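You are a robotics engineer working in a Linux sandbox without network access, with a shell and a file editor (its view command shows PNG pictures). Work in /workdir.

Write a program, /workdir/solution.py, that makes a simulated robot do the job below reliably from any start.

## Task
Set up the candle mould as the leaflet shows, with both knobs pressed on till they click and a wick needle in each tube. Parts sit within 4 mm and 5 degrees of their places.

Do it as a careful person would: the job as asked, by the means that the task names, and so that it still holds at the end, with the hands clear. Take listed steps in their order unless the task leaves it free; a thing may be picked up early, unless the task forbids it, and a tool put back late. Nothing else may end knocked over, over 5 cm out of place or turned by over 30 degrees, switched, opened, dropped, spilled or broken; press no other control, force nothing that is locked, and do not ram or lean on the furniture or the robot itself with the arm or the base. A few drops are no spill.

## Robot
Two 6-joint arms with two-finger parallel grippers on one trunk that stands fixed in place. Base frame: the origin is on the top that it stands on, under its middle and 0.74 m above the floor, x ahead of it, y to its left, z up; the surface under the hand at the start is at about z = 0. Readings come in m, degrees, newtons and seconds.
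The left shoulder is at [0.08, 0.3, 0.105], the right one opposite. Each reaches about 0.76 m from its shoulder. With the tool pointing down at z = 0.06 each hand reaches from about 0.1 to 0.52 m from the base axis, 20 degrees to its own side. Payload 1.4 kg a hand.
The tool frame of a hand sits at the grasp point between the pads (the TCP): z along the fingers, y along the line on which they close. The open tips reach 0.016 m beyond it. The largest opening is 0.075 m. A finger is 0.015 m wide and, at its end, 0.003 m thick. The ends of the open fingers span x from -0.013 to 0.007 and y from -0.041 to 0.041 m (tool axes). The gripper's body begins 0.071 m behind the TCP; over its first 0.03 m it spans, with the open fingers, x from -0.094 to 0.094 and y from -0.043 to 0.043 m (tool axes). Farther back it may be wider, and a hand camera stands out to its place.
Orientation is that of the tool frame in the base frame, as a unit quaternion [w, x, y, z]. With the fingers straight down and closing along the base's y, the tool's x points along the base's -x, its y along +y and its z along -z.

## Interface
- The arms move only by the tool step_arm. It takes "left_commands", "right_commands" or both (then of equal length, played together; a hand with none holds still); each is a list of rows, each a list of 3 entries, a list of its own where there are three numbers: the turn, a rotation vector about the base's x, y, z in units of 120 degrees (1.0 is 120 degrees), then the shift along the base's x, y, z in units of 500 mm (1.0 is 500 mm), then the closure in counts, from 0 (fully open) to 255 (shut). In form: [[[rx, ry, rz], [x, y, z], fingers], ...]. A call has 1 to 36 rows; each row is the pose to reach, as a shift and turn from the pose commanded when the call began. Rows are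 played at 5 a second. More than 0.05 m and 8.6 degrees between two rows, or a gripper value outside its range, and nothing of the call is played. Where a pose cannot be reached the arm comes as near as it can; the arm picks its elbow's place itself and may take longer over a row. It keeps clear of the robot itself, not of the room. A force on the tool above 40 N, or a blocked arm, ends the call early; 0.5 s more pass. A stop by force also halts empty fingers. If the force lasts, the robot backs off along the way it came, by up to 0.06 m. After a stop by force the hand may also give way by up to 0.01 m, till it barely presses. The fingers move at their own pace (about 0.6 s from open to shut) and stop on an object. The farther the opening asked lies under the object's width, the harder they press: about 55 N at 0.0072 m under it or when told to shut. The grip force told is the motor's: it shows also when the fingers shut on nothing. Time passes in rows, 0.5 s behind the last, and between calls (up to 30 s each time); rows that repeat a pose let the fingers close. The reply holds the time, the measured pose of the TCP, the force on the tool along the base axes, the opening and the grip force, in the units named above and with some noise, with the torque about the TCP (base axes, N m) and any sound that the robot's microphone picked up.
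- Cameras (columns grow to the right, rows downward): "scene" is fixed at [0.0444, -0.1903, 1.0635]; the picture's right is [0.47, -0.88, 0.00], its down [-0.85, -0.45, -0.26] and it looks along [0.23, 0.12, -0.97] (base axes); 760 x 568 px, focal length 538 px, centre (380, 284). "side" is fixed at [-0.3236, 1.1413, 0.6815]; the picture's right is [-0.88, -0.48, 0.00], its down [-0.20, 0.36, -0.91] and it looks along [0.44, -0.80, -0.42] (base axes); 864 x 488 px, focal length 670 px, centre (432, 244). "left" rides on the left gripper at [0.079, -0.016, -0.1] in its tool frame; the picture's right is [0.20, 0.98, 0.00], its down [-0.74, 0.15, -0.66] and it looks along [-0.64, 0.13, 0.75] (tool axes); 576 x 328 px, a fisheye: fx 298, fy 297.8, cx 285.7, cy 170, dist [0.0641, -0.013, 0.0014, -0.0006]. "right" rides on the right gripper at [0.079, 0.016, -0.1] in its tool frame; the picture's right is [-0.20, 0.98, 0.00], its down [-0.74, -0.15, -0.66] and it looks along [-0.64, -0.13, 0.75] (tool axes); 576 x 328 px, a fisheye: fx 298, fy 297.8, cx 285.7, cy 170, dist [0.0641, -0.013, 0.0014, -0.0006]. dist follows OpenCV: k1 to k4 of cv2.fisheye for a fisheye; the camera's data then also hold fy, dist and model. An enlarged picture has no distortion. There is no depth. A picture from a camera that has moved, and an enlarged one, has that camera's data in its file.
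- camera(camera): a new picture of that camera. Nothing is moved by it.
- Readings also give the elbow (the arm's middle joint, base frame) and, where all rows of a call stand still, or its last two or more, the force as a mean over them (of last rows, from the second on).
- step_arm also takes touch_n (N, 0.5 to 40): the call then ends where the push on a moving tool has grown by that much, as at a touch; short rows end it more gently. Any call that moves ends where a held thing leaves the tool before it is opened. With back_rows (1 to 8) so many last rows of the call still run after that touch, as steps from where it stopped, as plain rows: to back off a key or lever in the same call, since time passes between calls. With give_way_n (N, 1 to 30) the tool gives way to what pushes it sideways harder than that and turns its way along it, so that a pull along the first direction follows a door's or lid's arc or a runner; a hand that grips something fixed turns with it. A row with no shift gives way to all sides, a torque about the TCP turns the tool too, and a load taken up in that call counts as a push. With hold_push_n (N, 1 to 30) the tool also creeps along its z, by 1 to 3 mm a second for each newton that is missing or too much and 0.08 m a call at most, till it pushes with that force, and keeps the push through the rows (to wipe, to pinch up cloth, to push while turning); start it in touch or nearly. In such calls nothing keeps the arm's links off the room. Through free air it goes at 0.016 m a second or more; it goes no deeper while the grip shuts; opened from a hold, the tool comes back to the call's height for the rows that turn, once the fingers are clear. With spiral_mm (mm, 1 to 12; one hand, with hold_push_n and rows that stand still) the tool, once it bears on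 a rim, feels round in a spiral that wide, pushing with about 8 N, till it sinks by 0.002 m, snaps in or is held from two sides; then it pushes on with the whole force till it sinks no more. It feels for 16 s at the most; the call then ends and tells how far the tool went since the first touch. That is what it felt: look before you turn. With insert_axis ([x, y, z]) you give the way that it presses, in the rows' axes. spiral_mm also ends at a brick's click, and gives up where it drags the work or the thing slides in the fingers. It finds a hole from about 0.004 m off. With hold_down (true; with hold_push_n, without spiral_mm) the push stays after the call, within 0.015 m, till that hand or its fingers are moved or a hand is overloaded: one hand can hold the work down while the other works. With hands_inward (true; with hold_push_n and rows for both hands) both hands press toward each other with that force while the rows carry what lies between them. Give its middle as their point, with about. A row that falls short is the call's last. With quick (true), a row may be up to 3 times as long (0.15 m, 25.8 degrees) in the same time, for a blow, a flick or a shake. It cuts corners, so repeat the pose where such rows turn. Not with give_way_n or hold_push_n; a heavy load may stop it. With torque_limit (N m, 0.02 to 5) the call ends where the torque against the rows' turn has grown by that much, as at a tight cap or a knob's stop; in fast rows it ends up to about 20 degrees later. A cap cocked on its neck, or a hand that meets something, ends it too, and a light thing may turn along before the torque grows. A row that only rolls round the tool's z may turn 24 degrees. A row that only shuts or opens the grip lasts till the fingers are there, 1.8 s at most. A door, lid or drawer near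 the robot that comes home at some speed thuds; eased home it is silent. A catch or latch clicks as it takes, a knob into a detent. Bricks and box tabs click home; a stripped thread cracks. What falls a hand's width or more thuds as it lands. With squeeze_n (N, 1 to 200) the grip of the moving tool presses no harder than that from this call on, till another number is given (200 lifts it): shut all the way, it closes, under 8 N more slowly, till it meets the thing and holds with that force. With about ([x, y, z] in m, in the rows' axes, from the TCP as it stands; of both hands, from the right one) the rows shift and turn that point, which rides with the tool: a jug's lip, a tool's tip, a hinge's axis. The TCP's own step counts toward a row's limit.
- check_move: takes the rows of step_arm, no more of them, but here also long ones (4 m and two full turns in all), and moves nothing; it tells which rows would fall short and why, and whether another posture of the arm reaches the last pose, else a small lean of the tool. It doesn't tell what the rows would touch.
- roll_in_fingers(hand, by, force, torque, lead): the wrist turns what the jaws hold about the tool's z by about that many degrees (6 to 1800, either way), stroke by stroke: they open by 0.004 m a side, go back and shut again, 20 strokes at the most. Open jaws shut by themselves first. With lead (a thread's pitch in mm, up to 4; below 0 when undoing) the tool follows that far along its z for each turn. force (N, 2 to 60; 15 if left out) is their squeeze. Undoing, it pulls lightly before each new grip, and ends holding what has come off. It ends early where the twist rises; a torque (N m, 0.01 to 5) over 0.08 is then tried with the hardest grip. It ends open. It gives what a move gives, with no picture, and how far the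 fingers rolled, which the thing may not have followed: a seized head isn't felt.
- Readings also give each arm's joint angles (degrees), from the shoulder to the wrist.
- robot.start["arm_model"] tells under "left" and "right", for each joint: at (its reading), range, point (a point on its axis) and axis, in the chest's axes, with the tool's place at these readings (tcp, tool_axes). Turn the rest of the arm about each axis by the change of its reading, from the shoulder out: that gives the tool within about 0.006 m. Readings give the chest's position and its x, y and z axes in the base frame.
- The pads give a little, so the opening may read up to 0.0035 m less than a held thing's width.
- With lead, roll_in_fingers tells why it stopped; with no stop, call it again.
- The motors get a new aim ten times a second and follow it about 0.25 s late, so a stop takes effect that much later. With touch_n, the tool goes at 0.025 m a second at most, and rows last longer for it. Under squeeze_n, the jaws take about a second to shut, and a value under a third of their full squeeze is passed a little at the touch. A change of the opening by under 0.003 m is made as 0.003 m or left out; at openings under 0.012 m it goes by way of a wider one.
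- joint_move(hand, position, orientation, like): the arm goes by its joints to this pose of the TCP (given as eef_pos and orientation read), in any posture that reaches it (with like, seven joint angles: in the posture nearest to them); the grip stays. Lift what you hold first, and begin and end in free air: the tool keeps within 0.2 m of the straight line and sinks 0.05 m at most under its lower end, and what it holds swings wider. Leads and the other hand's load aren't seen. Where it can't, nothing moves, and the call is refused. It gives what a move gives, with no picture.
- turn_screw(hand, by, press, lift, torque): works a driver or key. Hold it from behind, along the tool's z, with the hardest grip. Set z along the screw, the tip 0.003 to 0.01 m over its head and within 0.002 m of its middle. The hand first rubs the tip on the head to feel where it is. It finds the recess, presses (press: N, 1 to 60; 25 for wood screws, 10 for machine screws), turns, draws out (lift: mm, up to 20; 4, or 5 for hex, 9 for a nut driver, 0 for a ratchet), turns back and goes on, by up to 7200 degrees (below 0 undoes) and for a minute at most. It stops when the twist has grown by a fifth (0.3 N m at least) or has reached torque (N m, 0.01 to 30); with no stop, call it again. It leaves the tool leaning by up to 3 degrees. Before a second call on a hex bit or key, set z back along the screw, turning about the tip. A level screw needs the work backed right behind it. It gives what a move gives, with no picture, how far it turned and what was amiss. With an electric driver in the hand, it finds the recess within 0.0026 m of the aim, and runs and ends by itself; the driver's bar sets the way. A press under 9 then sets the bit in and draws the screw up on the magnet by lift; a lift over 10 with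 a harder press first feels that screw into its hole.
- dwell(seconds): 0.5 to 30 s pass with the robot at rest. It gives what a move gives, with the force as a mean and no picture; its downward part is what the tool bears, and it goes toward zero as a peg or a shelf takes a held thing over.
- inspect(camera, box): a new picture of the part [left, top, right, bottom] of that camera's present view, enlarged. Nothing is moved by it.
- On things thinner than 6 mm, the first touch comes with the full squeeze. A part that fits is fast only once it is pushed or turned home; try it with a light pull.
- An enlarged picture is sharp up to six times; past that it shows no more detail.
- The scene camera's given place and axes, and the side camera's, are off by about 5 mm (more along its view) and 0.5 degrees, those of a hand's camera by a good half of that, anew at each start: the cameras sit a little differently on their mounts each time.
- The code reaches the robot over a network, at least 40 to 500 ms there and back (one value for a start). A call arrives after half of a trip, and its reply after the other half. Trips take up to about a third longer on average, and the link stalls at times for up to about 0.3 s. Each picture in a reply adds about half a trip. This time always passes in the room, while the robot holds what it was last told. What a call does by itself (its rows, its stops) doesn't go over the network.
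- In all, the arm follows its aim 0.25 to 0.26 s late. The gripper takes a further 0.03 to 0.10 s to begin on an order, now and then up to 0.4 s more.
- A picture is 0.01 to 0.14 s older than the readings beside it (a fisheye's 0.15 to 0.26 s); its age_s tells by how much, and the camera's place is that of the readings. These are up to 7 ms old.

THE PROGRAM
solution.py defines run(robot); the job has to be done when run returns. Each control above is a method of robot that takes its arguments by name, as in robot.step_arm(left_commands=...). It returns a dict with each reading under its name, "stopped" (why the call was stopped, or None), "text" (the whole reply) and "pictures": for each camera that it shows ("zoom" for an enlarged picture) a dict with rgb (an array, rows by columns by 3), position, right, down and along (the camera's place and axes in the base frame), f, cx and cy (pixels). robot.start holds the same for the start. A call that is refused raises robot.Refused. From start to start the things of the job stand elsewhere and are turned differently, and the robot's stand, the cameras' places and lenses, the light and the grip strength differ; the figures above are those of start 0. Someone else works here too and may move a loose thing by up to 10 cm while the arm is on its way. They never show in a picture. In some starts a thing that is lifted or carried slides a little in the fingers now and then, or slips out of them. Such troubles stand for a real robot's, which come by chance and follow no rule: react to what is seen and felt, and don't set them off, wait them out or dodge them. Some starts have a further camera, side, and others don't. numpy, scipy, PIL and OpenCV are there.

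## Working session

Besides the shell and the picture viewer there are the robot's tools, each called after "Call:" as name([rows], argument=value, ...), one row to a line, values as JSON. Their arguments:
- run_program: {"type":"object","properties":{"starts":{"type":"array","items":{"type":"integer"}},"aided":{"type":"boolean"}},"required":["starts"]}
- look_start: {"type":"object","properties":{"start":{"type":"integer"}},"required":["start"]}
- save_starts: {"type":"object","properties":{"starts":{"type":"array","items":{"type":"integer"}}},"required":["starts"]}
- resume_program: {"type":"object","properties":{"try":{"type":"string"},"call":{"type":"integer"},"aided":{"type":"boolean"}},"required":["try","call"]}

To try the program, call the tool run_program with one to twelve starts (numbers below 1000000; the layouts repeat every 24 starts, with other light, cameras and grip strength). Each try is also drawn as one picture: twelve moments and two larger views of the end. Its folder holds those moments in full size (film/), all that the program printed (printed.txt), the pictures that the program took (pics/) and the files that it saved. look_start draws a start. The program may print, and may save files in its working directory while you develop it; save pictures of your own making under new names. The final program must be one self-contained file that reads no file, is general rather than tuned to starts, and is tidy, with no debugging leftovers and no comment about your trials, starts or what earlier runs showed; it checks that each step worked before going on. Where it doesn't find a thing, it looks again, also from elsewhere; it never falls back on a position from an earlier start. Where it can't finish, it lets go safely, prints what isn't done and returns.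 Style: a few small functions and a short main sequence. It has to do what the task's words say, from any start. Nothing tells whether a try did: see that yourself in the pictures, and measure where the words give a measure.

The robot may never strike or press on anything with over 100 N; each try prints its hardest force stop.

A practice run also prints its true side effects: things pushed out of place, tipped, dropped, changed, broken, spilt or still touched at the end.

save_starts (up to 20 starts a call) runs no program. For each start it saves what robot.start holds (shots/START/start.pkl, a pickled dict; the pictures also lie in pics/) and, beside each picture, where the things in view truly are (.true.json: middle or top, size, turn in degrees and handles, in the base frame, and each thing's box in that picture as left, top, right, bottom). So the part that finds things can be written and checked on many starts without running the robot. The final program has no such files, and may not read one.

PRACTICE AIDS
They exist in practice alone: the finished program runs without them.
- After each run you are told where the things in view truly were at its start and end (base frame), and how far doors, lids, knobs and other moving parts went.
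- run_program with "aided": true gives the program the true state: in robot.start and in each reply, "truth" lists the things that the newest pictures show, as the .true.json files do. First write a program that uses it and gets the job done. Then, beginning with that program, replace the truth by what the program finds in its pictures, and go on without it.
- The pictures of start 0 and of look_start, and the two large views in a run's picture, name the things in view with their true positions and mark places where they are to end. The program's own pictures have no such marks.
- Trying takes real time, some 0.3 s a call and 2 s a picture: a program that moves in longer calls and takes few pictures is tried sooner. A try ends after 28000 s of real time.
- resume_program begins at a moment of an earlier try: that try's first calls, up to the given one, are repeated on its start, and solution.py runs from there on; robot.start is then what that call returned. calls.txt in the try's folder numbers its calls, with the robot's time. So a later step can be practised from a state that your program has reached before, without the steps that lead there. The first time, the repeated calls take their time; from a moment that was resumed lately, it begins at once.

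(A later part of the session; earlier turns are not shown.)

Call:
run_program(starts=[47,27,58,61], aided=true)

```text
start 47: the program ran to its end; ended at 1128 s after 744 calls; force stops 0; side effects: none; picture: runs/027_start47/film.png
truly, at the start (base frame, m): rack plate middle [0.418, 0.315, 0.011], turned -75.0 degrees; slim mould tube middle [0.308, 0.592, 0.067], turned -90.0 degrees; blue wick needle middle [0.346, 0.07, 0.062], turned -90.0 degrees; slim mould tube middle [0.303, 0.533, 0.065], turned -107.0 degrees; blue wick needle middle [0.346, 0.006, 0.062], turned -90.0 degrees; thick mould tube middle [0.442, 0.539, 0.016], turned 35.0 degrees; red wick needle middle [0.178, -0.063, 0.011], turned -45.0 degrees; thick mould tube middle [0.137, 0.397, 0.016], turned 24.0 degrees; red wick needle middle [0.488, -0.086, 0.011], turned -31.0 degrees; black knob middle [0.202, 0.197, 0.015], turned -109.0 degrees; black knob middle [0.146, 0.076, 0.015], turned -101.0 degrees
truly, at the end (base frame, m): rack plate middle [0.331, 0.3, 0.081], turned 90.0 degrees; slim mould tube middle [0.33, 0.37, 0.069], turned -106.0 degrees; blue wick needle middle [0.33, 0.369, 0.097], turned -78.0 degrees; slim mould tube middle [0.33, 0.231, 0.069], turned 83.0 degrees; blue wick needle middle [0.33, 0.231, 0.097], turned -127.0 degrees; thick mould tube middle [0.33, 0.324, 0.069], turned 39.0 degrees; red wick needle middle [0.33, 0.276, 0.097], turned 114.0 degrees; thick mould tube middle [0.33, 0.276, 0.069], turned 168.0 degrees; red wick needle middle [0.33, 0.324, 0.097], turned 30.0 degrees; black knob middle [0.33, 0.192, 0.102], turned -179.0 degrees; black knob middle [0.33, 0.408, 0.102], turned -70.0 degrees
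The candle mould is set up.

start 27: the program ran to its end; ended at 1366 s after 782 calls; force stops 0; side effects: none; picture: runs/027_start27/film.png
truly, at the start (base frame, m): rack plate middle [0.228, 0.1, 0.018], turned -90.0 degrees; slim mould tube middle [0.308, 0.392, 0.067], turned -90.0 degrees; blue wick needle middle [0.346, -0.13, 0.062], turned -90.0 degrees; slim mould tube middle [0.308, 0.328, 0.067], turned -90.0 degrees; blue wick needle middle [0.346, -0.194, 0.062], turned -90.0 degrees; thick mould tube middle [0.335, 0.262, 0.016], turned 90.0 degrees; red wick needle middle [0.299, -0.059, 0.011], turned -110.0 degrees; thick mould tube middle [0.458, 0.2, 0.016], turned -175.0 degrees; red wick needle middle [0.52, -0.204, 0.011], turned -116.0 degrees; black knob middle [0.147, 0.164, 0.015], turned 153.0 degrees; black knob middle [0.463, -0.038, 0.015], turned 3.0 degrees; candle mould leaflet middle [0.633, 0.134, 0.133], turned -90.0 degrees
truly, at the end (base frame, m): rack plate middle [0.331, 0.1, 0.081], turned -90.0 degrees; slim mould tube middle [0.33, 0.169, 0.069], turned 153.0 degrees; blue wick needle middle [0.33, 0.169, 0.097], turned -66.0 degrees; slim mould tube middle [0.33, 0.031, 0.069], turned -127.0 degrees; blue wick needle middle [0.33, 0.03, 0.097], turned -71.0 degrees; thick mould tube middle [0.33, 0.076, 0.069], turned 36.0 degrees; red wick needle middle [0.33, 0.124, 0.097], turned 93.0 degrees; thick mould tube middle [0.33, 0.124, 0.069], turned 80.0 degrees; red wick needle middle [0.329, 0.076, 0.097], turned 79.0 degrees; black knob middle [0.33, 0.208, 0.102], turned 109.0 degrees; black knob middle [0.33, -0.008, 0.102], turned -70.0 degrees
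the red needle is not seen where it was put
The candle mould is set up.

start 58: the program ran to its end; ended at 2878 s after 1476 calls; force stops 0; side effects: none; picture: runs/027_start58/film.png
truly, at the start (base frame, m): rack plate middle [0.262, 0.109, 0.015], turned -89.0 degrees; slim mould tube middle [0.308, 0.492, 0.067], turned -90.0 degrees; blue wick needle middle [0.346, -0.03, 0.062], turned -90.0 degrees; slim mould tube middle [0.308, 0.428, 0.067], turned -90.0 degrees; blue wick needle middle [0.346, -0.094, 0.062], turned -90.0 degrees; thick mould tube middle [0.243, 0.563, 0.016], turned 18.0 degrees; red wick needle middle [0.079, 0.146, 0.011], turned 115.0 degrees; thick mould tube middle [0.486, 0.207, 0.016], turned -176.0 degrees; red wick needle middle [0.531, 0.118, 0.045], turned 53.0 degrees; black knob middle [0.143, 0.075, 0.015], turned -148.0 degrees; black knob middle [0.332, -0.218, 0.015], turned -33.0 degrees; candle mould leaflet middle [0.622, 0.124, 0.133], turned -104.0 degrees
truly, at the end (base frame, m): rack plate middle [0.33, 0.199, 0.081], turned -90.0 degrees; slim mould tube middle [0.33, 0.131, 0.069], turned -149.0 degrees; blue wick needle middle [0.346, -0.03, 0.062], turned -90.0 degrees; slim mould tube middle [0.33, 0.268, 0.069], turned -135.0 degrees; blue wick needle middle [0.346, -0.094, 0.062], turned -90.0 degrees; thick mould tube middle [0.33, 0.176, 0.069], turned 76.0 degrees; red wick needle middle [0.33, 0.224, 0.097], turned 24.0 degrees; thick mould tube middle [0.33, 0.224, 0.069], turned 48.0 degrees; red wick needle middle [0.296, 0.119, 0.051], turned 146.0 degrees; black knob middle [0.33, 0.308, 0.102], turned -29.0 degrees; black knob middle [0.33, 0.092, 0.102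], turned -41.0 degrees
the red needle is not where it was
the left arm stopped in row 13 (left hand): the held thing left the tool; the commanded pose is now the measured one
the right arm stopped in row 13 (right hand): the held thing left the tool; the commanded pose is now the measured one
no red needle is found
no red needle is found
no red needle is found
no red needle is found
no red needle is found
no red needle is found
no red needle is found
no red needle is found
no red needle is found
no red needle is found
Not in place: red needle, blue needle, blue needle

start 61: the program ran to its end; ended at 1548 s after 1086 calls; force stops 1, the hardest at 41 N; side effects: none; picture: runs/027_start61/film.png
truly, at the start (base frame, m): rack plate middle [0.415, 0.139, 0.006], turned 90.0 degrees; slim mould tube middle [0.258, 0.442, 0.067], turned -90.0 degrees; blue wick needle middle [0.296, -0.08, 0.062], turned -90.0 degrees; slim mould tube middle [0.258, 0.378, 0.067], turned -90.0 degrees; blue wick needle middle [0.296, -0.144, 0.062], turned -90.0 degrees; thick mould tube middle [0.223, 0.321, 0.015], turned 91.0 degrees; red wick needle middle [0.246, -0.237, 0.011], turned -119.0 degrees; thick mould tube middle [0.178, 0.453, 0.016], turned -165.0 degrees; red wick needle middle [0.496, -0.174, 0.011], turned 146.0 degrees; black knob middle [0.156, 0.007, 0.015], turned 74.0 degrees; black knob middle [0.157, -0.15, 0.015], turned -68.0 degrees; candle mould leaflet middle [0.577, 0.164, 0.133], turned -89.0 degrees
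truly, at the end (base frame, m): rack plate middle [0.28, 0.15, 0.081], turned 90.0 degrees; slim mould tube middle [0.28, 0.081, 0.069], turned -176.0 degrees; blue wick needle middle [0.281, 0.218, 0.097], turned 12.0 degrees; slim mould tube middle [0.28, 0.218, 0.069], turned -165.0 degrees; blue wick needle middle [0.28, 0.081, 0.097], turned -27.0 degrees; thick mould tube middle [0.28, 0.126, 0.069], turned 98.0 degrees; red wick needle middle [0.279, 0.174, 0.097], turned 93.0 degrees; thick mould tube middle [0.28, 0.174, 0.069], turned 89.0 degrees; red wick needle middle [0.279, 0.126, 0.097], turned 141.0 degrees; black knob middle [0.28, 0.258, 0.102], turned 149.0 degrees; black knob middle [0.28, 0.042, 0.102], turned -139.0 degrees
the knob is not where it was
there is no way to hold the knob
the right arm stopped in row 1 (right hand): the force on the tool passed its limit at 41 N (the readings are from after the stop); the commanded pose is now the measured one
the knob did not click
the knob did not click
the knob did not click
The candle mould is set up.
```

```bash
cd /workdir && ls && cat blind.txt; wc -l src/*; cat mk.sh; cat tr.sh; cat lg.sh
```

```text
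ba.py
ba2.py
blind.txt
cache
calib.pkl
calib2.pkl
cam3.pkl
core0.py
dev.py
ed.py
exp1.py
exp2.py
exp3.py
exp4.py
exp5.py
exp6.py
exp7.py
exp8.py
fr.py
hooks.py
kin0.py
km.py
km2.py
km3.py
lg.sh
looks.py
mk.sh
mont.py
pics
rp.py
runs
shots
solution.py
src
src_v0
src_v1
src_v2
src_v3
src_v4
start0
sur.py
sv.py
t.py
t2.py
t8.py
t8b.py
t_hand.py
t_knob.py
t_leaf.py
t_leaf2.py
t_leaf3.py
t_leaf4.py
t_nbv.py
t_nest.py
t_tube.py
tp.py
tr.sh
track.pkl
truth.py
ts.py
tv.py
vw.py
knob,thick tube,red needle  297 src/a_geometry.py
  191 src/b_vision.py
  149 src/c_kinematics.py
  211 src/d_search.py
  150 src/e_arm.py
  228 src/f_world.py
  121 src/g_plan.py
  119 src/h_travel.py
  298 src/i_job.py
 1764 total
#!/bin/bash
cd /workdir; cat src/[a-z]_*.py > solution.py; [ "$1" = final ] || cat hooks.py >> solution.py; python -c "import ast;ast.parse(open('solution.py').read())" && wc -l solution.py
#!/bin/bash
# tr.sh RUN_startN [before] [after] [width]: the lines round each first TROUBLE
grep -v "fixtures  ok\|^ *settle\|^ *cmd\|^ *glide \[\|fixtures  FAIL" /workdir/runs/$1/log.txt | sed 's/^ *//; s/  */ /g; s/ call [0-9]* t[0-9]*$//; s/\[ /[/g; s/\. / /g; s/\.\]/]/g; s/ needle/N/g; s/ part / /; s/; the commanded pose.*//' | uniq | grep -B${2:-5} -A${3:-2} "^TROUBLE" | cut -c1-${4:-150}
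#!/bin/bash
# lg.sh RUN_startN from-pattern nlines width [skip]: compact log view
awk "/$2/{f=1} f" /workdir/runs/$1/log.txt | grep -v "fixtures  ok\|^ *settle\|^ *cmd\|^ *glide \[" | sed 's/^ *//; s/  */ /g; s/ call [0-9]* t[0-9]*$//; s/\[ /[/g; s/\. / /g; s/\.\]/]/g; s/ needle/N/g; s/ part / /' | cut -c1-${4:-150} | tail -n +${5:-1} | head -${3:-60}
```

```bash
cd /workdir && cat src/a_geometry.py src/b_vision.py
```

```text
"""Sets up the candle mould: rack plate, two knobs, four tubes, four wick needles.

Lengths are in mm and poses are 4 x 4 matrices in the base frame. Each thing is a list of boxes and
cones; these shapes are fitted to the edges in the pictures and are the obstacles for the planner.
"""
from contextlib import suppress

import cv2
import numpy as np
from scipy.linalg import block_diag
from scipy.spatial.transform import Rotation

X, Y, Z = np.eye(3)


# ---------------------------------------------------------------- poses

def pose(place=(0, 0, 0), axes=np.eye(3)):
    place, axes = np.asarray(place, float), np.asarray(axes, float)
    result = np.zeros(np.broadcast_shapes(place.shape[:-1], axes.shape[:-2]) + (4, 4))
    result[..., :3, :3], result[..., :3, 3], result[..., 3, 3] = axes, place, 1
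    return result


def shift(x=0, y=0, z=0):
    return pose(np.stack(np.broadcast_arrays(x, y, z), -1))


def turn(axis, degrees):
    angle = np.radians(degrees)
    i, j = (axis + 1) % 3, (axis + 2) % 3
    result = np.tile(np.eye(4), np.shape(angle) + (1, 1))
    result[..., i, i] = result[..., j, j] = np.cos(angle)
    result[..., j, i], result[..., i, j] = np.sin(angle), -np.sin(angle)
    return result


def inverse(frame):
    axes = np.swapaxes(frame[..., :3, :3], -1, -2)
    return pose(-(axes @ frame[..., :3, 3:])[..., 0], axes)


def apply(frame, points):
    return np.asarray(points, float) @ np.swapaxes(frame[..., :3, :3], -1, -2) + (
        frame[..., :3, 3] if np.ndim(points) == 1 else frame[..., None, :3, 3])


def length(vectors):
    return np.linalg.norm(vectors, axis=-1)


def unit(vectors):
    return vectors / (length(vectors)[..., None] + 1e-12)


def twisted(frame, twist, pivot):
    """The frame, turned about the pivot by twist[3:] (radians) and shifted by twist[:3]."""
    spin = Rotation.from_rotvec(twist[..., 3:]).as_matrix()
    return pose(pivot + twist[..., :3] - spin @ pivot, spin) @ frame


def twist_between(start, end):
    spin = Rotation.from_matrix((end @ inverse(start))[..., :3, :3]).as_rotvec()
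    return np.concatenate([(end - start)[..., :3, 3], spin], -1)


def along(direction, place):
    """A pose whose z is the direction, with its y level."""
    z = unit(np.asarray(direction, float))
    y = unit(np.cross(Z, z)) if abs(z[2]) < 0.99999 else Y
    return pose(place, np.c_[np.cross(y, z), y, z])


# ---------------------------------------------------------------- shapes

TABLE, WOOD, PALE, GREEN, BLACK, HOLE, BORE, RED, BLUE, WHITE, CORK, STEEL, UNKNOWN = range(13)
# each colour against the table's, in log units: brightness, red over green, green over blue, and their spreads
TONES = np.array([[0, 0, 0, 0.2, 0.022, 0.025], [0.08, 0.19, 0.2, 0.27, 0.04, 0.06],
                  [0.47, 0.06, 0.15, 0.2, 0.05, 0.055], [-0.36, -0.15, -0.06, 0.2, 0.03, 0.03],
                  [-0.6, -0.06, -0.09, 0.17, 0.025, 0.03], [-1.2, -0.09, -0.08, 0.3, 0.07, 0.07],
                  [-0.56, -0.01, -0.04, 0.3, 0.07, 0.07], [-0.22, 0.62, -0.04, 0.25, 0.2, 0.05],
                  [-0.14, -0.29, -0.49, 0.22, 0.07, 0.08], [0.7, -0.07, -0.06, 0.28, 0.045, 0.055],
                  [0.2, 0.15, 0.18, 0.28, 0.07, 0.07], [0.1, -0.07, -0.07, 0.4, 0.03, 0.035],
                  [-0.5, -0.1, -0.15, 0.3, 0.05, 0.05]], np.float32)
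TONE_MIX = np.array([[1 / 3, 1, 0], [1 / 3, -1, 1], [1 / 3, 0, -1]], np.float32)

# a finger in the tool's axes, as (z, least x, most x, thickness)
FINGER = [(-72, -96, 10, 29), (-58, -92, 9, 29), (-40, -50, 8, 16.5), (-16, -30, 6.7, 8.6), (16, -5.6, 5.4, 2.9)]


def loft(sections, colour, round_=False):
    """Solids that join the given level sections: (z, middle x, middle y, half width in x, half width in y)."""
    return [np.r_[low, high, round_, colour] for low, high in zip(sections, sections[1:]) if high[0] > low[0]]


def box(x, y, z0, z1, half_x, half_y, colour):
    return loft([(z, x, y, half_x, half_y) for z in (z0, z1)], colour)


def lathe(profile, colour, x=0, y=0):
    """Cones round an upright axis, through the given (height, radius) pairs."""
    return loft([(z, x, y, radius, radius) for z, radius in profile], colour, True)


def discs(places, z, radius, colour):
    return [row for x, y in places for row in lathe([(z - 0.2, radius), (z + 0.2, radius)], colour, x, y)]


def tube_shape(radius):
    return (lathe([(0, 3), (28.5, radius), (118, radius)], STEEL)
            + discs([(0, 0)], 118, radius - 2.5, HOLE))


def needle_shape(radius, colour):
    return (lathe([(0, 1), (5, 2), (75.5, 2)], WHITE)
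            + lathe([(75.5, radius - 6.7), (78.2, radius - 4.2), (85, radius - 4.2)], CORK)
            + lathe([(85, radius), (89, radius), (89, 7.4), (105, 7.4), (108, 6)], colour))


def holder_shape(x, y):
    return box(x, y, 0, 8, 58, 72, GREEN) + box(x, y, 8, 50, 58, 58, GREEN)


def finger_shape(gap, colour, sections=FINGER):
    return [row for side in (-1, 1) for row in loft(
        [(z, (back + front) / 2, side * (gap + thick) / 2, (front - back) / 2, thick / 2)
         for z, back, front, thick in sections], colour)]


PEG_Y, THICK_Y, SLIM_Y = 108, 24, 69
POST_TOP, PEG_TOP, PLATE_TOP, TUBE_FOOT, NEST_FLOOR = 75, 100, 87, 10, 8
THICK_NESTS, SLIM_NESTS = [(43, 228), (43, 292)], [(-21, 228), (-21, 292)]
NEEDLE_NESTS = [(x, y) for x in (18, 82) for y in (-292, -228)]
SHAPES = {
    'base': box(0, 0, 0, 8, 40, 145, WOOD) + box(0, 0, 8, 20, 30, 125, WOOD)
    + discs([(0, y) for y in (-SLIM_Y, -THICK_Y, THICK_Y, SLIM_Y)], 20, 7, HOLE)
    + [row for y in (-PEG_Y, PEG_Y) for row in box(0, y, 20, POST_TOP, 21.5, 10.5, WOOD)
       + lathe([(POST_TOP, 4), (PEG_TOP - 3, 4), (PEG_TOP, 2.7)], PALE, 0, y)],
    'tube holder': holder_shape(11, 260) + discs(THICK_NESTS, 50, 17, HOLE) + discs(SLIM_NESTS, 50, 13.5, HOLE),
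    'needle holder': holder_shape(50, -260) + discs(NEEDLE_NESTS, 50, 3.3, HOLE),
    'plate rest': box(-102, -47, 0, 11.5, 32, 6, GREEN) + box(-102, 47, 0, 11.5, 32, 6, GREEN)
    + box(-102, 0, 0, 3, 8, 41, GREEN),
    'leaflet': loft([(0, -95, 0, 1.5, 210), (120, -27.5, 0, 1.5, 210), (265, 54, 0, 1.5, 210)], WHITE)
    + loft([(0, 2, 0, 94, 208), (240, 45, 0, 1, 208)], UNKNOWN),
    'plate': box(0, 0, 0, 12, 24, 125, PALE) + discs([(0, -PEG_Y), (0, PEG_Y)], 12, 4.4, BORE)
    + discs([(0, -THICK_Y), (0, THICK_Y)], 12, 16.1, BORE) + discs([(0, -SLIM_Y), (0, SLIM_Y)], 12, 12.6, BORE),
    'knob': lathe([(0, 8.7), (15.5, 8.7), (15.5, 12.9), (25.5, 12.9), (30, 8.5)], BLACK)
    + discs([(0, 0)], 0, 4, HOLE),
    'thick tube': tube_shape(15.5),
    'slim tube': tube_shape(12),
    'red needle': needle_shape(16.5, RED),
    'blue needle': needle_shape(13, BLUE),
}
FIXTURES = ['base', 'tube holder', 'needle holder', 'plate rest']
SHAPES['fixtures'] = [row for name in FIXTURES for row in SHAPES[name]]
CORNERS = np.array([[-1, -1], [1, -1], [1, 1], [-1, 1]])


class Thing:
    """A shape at a pose."""

    def __init__(self, name, frame, shape=None):
        self.name, self.frame = name, frame
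        self.shape = np.array(SHAPES[name] if shape is None else shape, float)
        self.low, self.high = self.shape[:, :5], self.shape[:, 5:10]
        self.round, self.colour = self.shape[:, 10] > 0, self.shape[:, 11].astype(int)
        self.slope = (self.high - self.low) / (self.high - self.low)[:, :1]
        ends = np.vstack([self.low, self.high])
        self.least = np.r_[(ends[:, 1:3] - ends[:, 3:]).min(0), ends[:, 0].min()]
        self.most = np.r_[(ends[:, 1:3] + ends[:, 3:]).max(0), ends[:, 0].max()]
        self.spacing = np.clip(length(self.most - self.least) / 80, 1.2, 4)

    def at(self, frame):
        return Thing(self.name, frame, self.shape)

    @property
    def middle(self):
        return apply(self.frame, (self.least + self.most) / 2)

    @property
    def axis(self):
        return self.frame[:3, 2]

    def distance(self, points, beyond=1e3):
        """Signed distance of the points from the surface; only a lower bound where it is over beyond."""
        local = apply(inverse(self.frame), points)
        result = np.maximum(self.least - local, local - self.most).max(-1)
        near, solid = result < beyond, self.high[:, 0] - self.low[:, 0] > 0.5
        low, high, slope, round_ = self.low[solid], self.high[solid], self.slope[solid], self.round[solid]
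        x, y, z = local[near].T[..., None]
        rise = np.clip(z, low[:, 0], high[:, 0]) - low[:, 0]
        mid_x, mid_y, half_x, half_y = (low[:, k] + slope[:, k] * rise for k in range(1, 5))
        dx, dy = abs(x - mid_x), abs(y - mid_y)
        gaps = ((np.where(round_, np.hypot(dx, dy), dx) - half_x) / np.hypot(1, abs(slope[:, 1]) + abs(slope[:, 3])),
                np.where(round_, -1e3, dy - half_y), np.maximum(low[:, 0] - z, z - high[:, 0]))
        outside = np.sqrt(sum(np.maximum(gap, 0) ** 2 for gap in gaps))
        result[near] = (outside + np.minimum(np.maximum(np.maximum(*gaps[:2]), gaps[2]), 0)).min(-1)
        return result

    def hit(self, eye, rays):
        """For each ray: the distance to the thing, the colour there and the upward part of the normal.

        Seen at a glancing angle, a hole shows its wall and is not dark.
        """
        start, way = apply(inverse(self.frame), eye), rays @ self.frame[:3, :3] + 1e-9
        level = self.low + self.slope * (start[2] - self.low[:, :1])
        offset, ones = start[:2] - level[:, 1:3], np.ones((len(level), 1))
        normals = np.array([sign * ones * Z for sign in (-1, 1)] + [
            sign * np.eye(3)[k] - (sign * self.slope[:, 1 + k] + self.slope[:, 3 + k])[:, None] * Z
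            for k in (0, 1) for sign in (-1, 1)])
        room = np.array([start[2] - self.low[:, 0], self.high[:, 0] - start[2]]
                        + [level[:, 3 + k] - sign * offset[:, k] for k in (0, 1) for sign in (-1, 1)])
        rate = way @ normals.transpose(0, 2, 1)
        cuts = room[:, None] / rate
        growth, radius = way[:, 2:] * self.slope[:, 3], level[:, 3]
        qa = (way[:, :2] ** 2).sum(1)[:, None] - growth ** 2 + 1e-12
        qb = way[:, :2] @ offset.T - radius * growth
        root = qb * qb - qa * ((offset ** 2).sum(1) - radius ** 2)
        enter, leave = ((-qb + sign * np.sqrt(np.maximum(root, 0))) / qa for sign in (-1, 1))
        enter = np.where(~self.round | ((qa < 0) & (growth < 0)), -1e9, np.where(root < 0, 1e9, enter))
        leave = np.where(~self.round | ((qa < 0) & (growth > 0)), 1e9, leave)
        entries = np.r_[np.where(rate < 0, cuts, -1e9), enter[None]]
        near, face = entries.max(0), entries.argmax(0)
        near[(near > np.minimum(np.where(rate > 0, cuts, 1e9).min(0), leave)) | (near < 0)] = 1e6
        rows, first = np.arange(len(rays)), near.argmin(1)
        near, face = near[rows, first], face[rows, first]
        outward = np.c_[unit(offset[first] + way[:, :2] * near[:, None]), -self.slope[first, 3]]
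        normal = unit(np.where(face[:, None] == 6, outward, normals[face % 6, first]))
        colour = self.colour[first]
        return near, np.where((colour == HOLE) & (abs(way[:, 2]) < 0.25), STEEL, colour), normal @ self.frame[2, :3]

    def outline(self, eye, spacing):
        """Points on the thing's edges and silhouettes as seen from the eye, and their tangents."""
        eye, lines, rings = apply(inverse(self.frame), eye), [], set()
        for low, high, slope, round_ in zip(self.low, self.high, self.slope, self.round):
            sides = CORNERS
            if round_:
                rings |= {tuple(high), tuple(low if high[0] - low[0] > 0.5 else high)}
                away = eye[:2] - low[1:3]
                ratio = (low[3] + slope[3] * (eye[2] - low[0])) / (length(away) + 1e-9)
                if abs(ratio) >= 1 or high[0] - low[0] < 2:
                    continue
                angle = np.arctan2(away[1], away[0]) + np.array([-1, 1]) * np.arccos(ratio)
                sides = np.c_[np.cos(angle), np.sin(angle)]
            foot, top = (np.c_[end[1:3] + sides * end[3:], np.full(len(sides), end[0])] for end in (low, high))
            lines += zip(foot, top)
            if not round_:
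                lines += [*zip(foot, np.roll(foot, 1, 0)), *zip(top, np.roll(top, 1, 0))]
        points, tangents = [], []
        for start, end in lines:
            count = max(int(length(end - start) / spacing), 1)
            points.append(start + np.outer((np.arange(count) + 0.5) / count, end - start))
            tangents.append(np.tile(unit(end - start), (count, 1)))
        for z, x, y, radius, _ in sorted(rings):
            angle = np.linspace(0, 2 * np.pi, int(8 * radius / spacing) + 6, endpoint=False)
            points.append(np.c_[x + radius * np.cos(angle), y + radius * np.sin(angle), z + 0 * angle])
            tangents.append(np.c_[-np.sin(angle), np.cos(angle), 0 * angle])
        return apply(self.frame, np.vstack(points)), np.vstack(tangents) @ self.frame[:3, :3].T

    def balls(self):
        """Middles and radii of balls that roughly fill the shape, in its own axes."""
        balls = []
        for low, high in zip(self.low, self.high):
            if high[0] - low[0] > 0.5:
                radius = min(low[3] + high[3], low[4] + high[4], max(high[0] - low[0], 6)) / 2
                count = int(np.ceil((high[0] - low[0]) / max(1.5 * radius, 5)))
                for z, x, y, half_x, half_y in low + np.outer((np.arange(count) + 0.5) / count, high - low):
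                    size = min(half_x, half_y, radius * 1.3)
                    across = [np.linspace(size - half, half - size, int(np.ceil((half - size) / max(size, 3))) + 1)
                              for half in (half_x, half_y)]
                    spots = np.array([(dx, dy) for dx in across[0] for dy in across[1]])
                    if high[3] == high[4]:
                        spots *= np.minimum((half_x - size) / (length(spots) + 1e-9), 1)[:, None]
                    balls += [(x + dx, y + dy, z, size) for dx, dy in spots]
        return np.array(balls)


def batches(rows, size):
    return [rows[start:start + size] for start in range(0, len(rows), size)]


def cast(things, eye, rays):
    """Distance, colour, shade and index of the first thing on each ray; the table's index is -1."""
    near = np.where(rays[:, 2] < -1e-5, -eye[2] / np.minimum(rays[:, 2], -1e-5), 1e5)
    colour, upward, which = np.full(len(rays), TABLE), np.ones(len(rays)), np.full(len(rays), -1)
    for index, thing in enumerate(things):
        close = length(np.cross(rays, thing.middle - eye)) < length(thing.most - thing.least) / 2
        for rows in batches(np.flatnonzero(close), 3000):
            distance, own, normal = thing.hit(eye, rays[rows])
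            first = distance < np.minimum(near[rows], 1e5)
            rows = rows[first]
            near[rows], colour[rows], upward[rows], which[rows] = distance[first], own[first], normal[first], index
    return near, colour, 0.27 * (upward - 1), which


def unhidden(things, eye, points):
    return cast(things, eye, unit(points - eye))[0] > length(points - eye) - 3


# ---------------------------------------------------------------- fitting shapes to pictures

class View:
    """An undistorted picture and the pose of its camera."""

    def __init__(self, picture):
        self.rgb, self.f = picture['rgb'], picture['f']
        self.centre = np.array([picture['cx'], picture['cy']]) - 0.5
        self.size = np.array(self.rgb.shape[1::-1])
        axes = np.array([picture[name] for name in ('right', 'down', 'along')]).T
        self.frame = pose(1000 * np.asarray(picture['position']), Rotation.from_matrix(axes).as_matrix())
        self.tone = np.log(self.rgb.astype(np.float32) + 25)

    @property
    def eye(self):
        return self.frame[:3, 3]

    def project(self, points):
        local = apply(inverse(self.frame), points)
        return self.centre + self.f * local[..., :2] / np.maximum(local[..., 2:], 1)

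    def rays(self, pixels):
        return unit(np.c_[(pixels - self.centre) / self.f, np.ones(len(pixels))]) @ self.frame[:3, :3].T

    def shows(self, pixels, border=4):
        return ((pixels > border) & (pixels < self.size - 1 - border)).all(-1)

    def slopes(self, pixels, blur):
        """The gradients along columns and rows at these pixels, as the height of the step that they stand for."""
        margin = 3 * blur + 2
        low = np.clip(pixels.min((0, 1)) - margin, 0, self.size - 8).astype(int)
        high = np.maximum(pixels.max((0, 1)) + margin, low + 8).astype(int)
        soft = cv2.GaussianBlur(self.tone[low[1]:high[1], low[0]:high[0]], (0, 0), blur)
        return [sample(cv2.Sobel(soft, -1, *order, scale=np.hypot(blur, 1) * 2.5 / 8), pixels - low)
                for order in ((1, 0), (0, 1))]


def sample(image, pixels):
    return cv2.remap(image, pixels.astype(np.float32), None, cv2.INTER_LINEAR)


class Edges:
    """The edges of some things that a view should show, each with the change of colour across it.

    That change is unsure on shiny steel and against the leaflet or the room; there any change counts.
    """

    def __init__(self, view, things, others, spacing):
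        outlines = [thing.outline(view.eye, spacing) for thing in things]
        points, tangents = (np.vstack(part) for part in zip(*outlines))
        pixels = view.project(points)
        inside = view.shows(pixels) & ((points - view.eye) @ view.frame[:3, 2] > 25)
        points, tangents, pixels = points[inside], tangents[inside], pixels[inside]
        normals = unit(view.project(points + 0.1 * tangents) - pixels) @ [[0, 1], [-1, 0]]
        depth = length(points - view.eye)
        beside = np.maximum(1.2 * depth / view.f, 0.45)
        step = normals * (beside * view.f / depth)[:, None]
        rays = view.rays(np.vstack([pixels - step, pixels + step]))
        near, colour, shade, which = (part.reshape(2, -1) for part in cast(things + others, view.eye, rays))
        contrast = np.diff(TONES[colour, :3] @ np.linalg.inv(TONE_MIX) + shade[..., None], axis=0)[0]
        own = (which >= 0) & (which < len(things))
        beyond = length(view.eye + rays.reshape(2, -1, 3) * near[..., None] - 300 * X) > 600
        unsure = ((colour == STEEL) | (~own & ((colour == WHITE) | beyond))).any(0) & (colour != HOLE).all(0)
        clear = np.where(unsure, (colour[0] != colour[1]) | (abs(near[0] - near[1]) > 15), length(contrast) > 0.15)
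        in_front = near.min(0) > depth - np.where(own.all(0), 5, 10.5 * np.sqrt(beside))
        keep = clear & in_front & own.any(0) & (colour != UNKNOWN).all(0)
        self.view, self.points, self.normals = view, points[keep], normals[keep].astype(np.float32)
        self.contrast, self.unsure = unit(contrast[keep]).astype(np.float32), unsure[keep]
        self.weight = np.where(unsure, 1, np.clip(length(contrast) / 0.6, 0.3, 1))[keep]

    def strength(self, pixels, blur):
        """How well the picture shows each edge at these pixels (trials by edges)."""
        across = sum(slope * self.normals[:, axis, None] for axis, slope in enumerate(self.view.slopes(pixels, blur)))
        return np.where(self.unsure, length(across), (across * self.contrast).sum(-1))

    def motion(self, twists, pivot):
        """How each of the twists moves the edges in the picture."""
        moves = twists[:, None, :3] + np.cross(twists[:, None, 3:], self.points - pivot)
        return (self.view.project(self.points + moves * 0.01) - self.view.project(self.points)) / 0.01


def rough_search(edges, freedom, pivot, trials):
    """The mix of the freedom's twists that lays the edges best on the picture, by annealed sampling."""
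    random = np.random.default_rng(0)
    pixels, motion = edges.view.project(edges.points), edges.motion(freedom, pivot)
    sway = np.sqrt((motion ** 2).sum(-1).mean(-1))
    tries = random.normal(size=(trials, len(freedom))) * 1.2
    tries[0] = 0

    def scores(mixes):
        strength = edges.strength(pixels + np.tensordot(mixes, motion, 1), blur)
        return strength / (abs(strength) + 0.25) @ edges.weight / edges.weight.sum() - 0.004 * (mixes ** 2).sum(1)

    for blur in [size for size in (8, 5, 3, 2) if size < length(sway) / 2] + [1.2, 1.2]:
        best = tries[np.argsort(-np.hstack([scores(batch) for batch in batches(tries, 700)]))[:24]]
        spread = np.minimum(blur / (sway + 1e-9), 1) * random.choice([0.25, 0.6], (600, 1))
        tries = np.vstack([best, best[np.arange(600) ** 2 * 24 // 600 ** 2] + random.normal(size=spread.shape) * spread])
    return best[0]


def nearest_edges(edges, pixels, reach):
    """For each edge, the offset along its normal of the best step in the picture, and that step's height."""
    offsets = np.arange(-reach - 1, reach + 1.1, 0.5)
    strength = edges.strength(pixels + offsets[:, None, None] * edges.normals, 0.9)
    before, middle, after = strength[:-2], strength[1:-1], strength[2:]
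    peaks = np.where((middle > before) & (middle >= after), np.maximum(middle, 0), 0)
    nearness = np.exp(-0.5 * (offsets[1:-1, None] / reach) ** 2)
    best = (peaks / (peaks + 0.3) * nearness).argmax(0), np.arange(len(pixels))
    bend = np.minimum(before[best] - 2 * middle[best] + after[best], -1e-6)
    return offsets[1:-1][best[0]] + np.clip(0.25 * (before[best] - after[best]) / bend, -0.3, 0.3), peaks[best]


class Fit:
    """Moves some things together, by a mix of the freedom's twists, till their edges lie on the view's.

    motion is the move found, quality the share of edges that the picture bears out, seen the length of edge
    in view, and information the inverse covariance of the mix as the picture alone gives it.
    """

    def __init__(self, view, things, others, freedom, pivot, spacing=3, trials=2000):
        self.mix, self.information = np.zeros(len(freedom)), np.zeros((len(freedom),) * 2)
        self.motion, self.quality, self.seen = np.eye(4), 0, 0
        for stage, reaches in enumerate(([], [5, 3], [3, 2, 2, 1.5])):
            placed = [thing.at(self.motion @ thing.frame) for thing in things]
            self.edges = edges = Edges(view, placed, others, spacing * (1.6 if stage == 0 else 1))
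            if len(edges.points) < 8:
                return
            if stage == 0 and trials:
                self.mix = rough_search(edges, freedom, pivot, trials)
            start, pixels = self.mix, view.project(edges.points)
            motion = edges.motion(freedom, apply(self.motion, pivot))
            jacobian = (motion * edges.normals).sum(-1).T
            for reach in reaches:
                offset, height = nearest_edges(edges, pixels + np.tensordot(self.mix - start, motion, 1), reach)
                weight = edges.weight * height / (height + 0.15) / (1 + (2.5 * offset / reach) ** 2) ** 2
                self.information = jacobian.T * weight @ jacobian
                self.mix = self.mix + np.linalg.solve(self.information + np.eye(len(freedom)),
                                                      jacobian.T * weight @ offset - self.mix)
            self.motion = twisted(np.eye(4), self.mix @ freedom, pivot)
        self.found = (abs(offset) < 1.3) & (height > 0.1)
        self.quality, self.seen = np.average(self.found, weights=edges.weight), edges.weight.sum() * spacing


def freedom(place, degrees, axes=np.eye(3)):
    """Twists as large as the expected errors of a pose: shifts along the axes and turns about them."""
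    sizes = np.r_[np.broadcast_to(place, 3), np.radians(np.broadcast_to(degrees, 3))]
    return (np.kron(np.eye(2), axes.T) * sizes[:, None])[sizes > 0]


class Belief:
    """All that is known only roughly, as one Gaussian. Each unknown is scaled to a first spread of one."""

    def __init__(self):
        self.mean, self.spread = np.zeros(0), np.zeros((0, 0))

    def block(self, size):
        """Adds so many unknowns and tells where they stand."""
        self.mean, self.spread = np.r_[self.mean, np.zeros(size)], block_diag(self.spread, np.eye(size))
        return slice(len(self.mean) - size, len(self.mean))

    def forget(self, block, keep=0):
        scale = np.ones(len(self.mean))
        scale[block] = keep
        self.mean, self.spread = self.mean * scale, self.spread * np.outer(scale, scale) + np.diag(1 - scale ** 2)

    def observe(self, view, cameras, places, shape, others, needed=0.5, slack=freedom(0.15, 0.05), trials=2000):
        """Learns from the edges of a shape in a view, and tells how well they fit (0 if not as well as needed).

        cameras and places give the poses of the camera and of the shape for any values of the unknowns,
        and others gives the things round about.
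        """
        prior = self.mean
        for count in (trials, 0):
            states = self.mean + 1e-3 * np.eye(len(prior) + 1, len(prior), -1)
            eyes, frames = np.broadcast_arrays(cameras(states), places(states), states[:, :1, None])[:2]
            view.frame, thing = eyes[0], Thing('sought', frames[0], shape)
            pivot = shift(*thing.middle)
            effect = 1e3 * twist_between(pivot, (eyes[0] @ inverse(eyes) @ frames @ inverse(frames[0]) @ pivot)[1:])
            room = np.linalg.cholesky(effect.T @ self.spread @ effect + slack.T @ slack).T
            fit = Fit(view, [thing], others(), room, thing.middle, thing.spacing, count)
            if fit.quality < needed * (0.7 if count else 1):
                self.mean, view.frame = prior, cameras(prior)
                return 0
            effect, trust = effect @ np.linalg.inv(room), fit.information / 5
            gain = self.spread @ effect @ np.linalg.inv(trust + np.eye(6))
            self.mean = prior + gain @ ((trust + np.eye(6) / 5) @ fit.mix - trust @ ((prior - self.mean) @ effect))
        spread = self.spread - gain @ trust @ effect.T @ self.spread
        self.spread, view.frame = (spread + spread.T) / 2, cameras(self.mean)
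        return fit.quality
```

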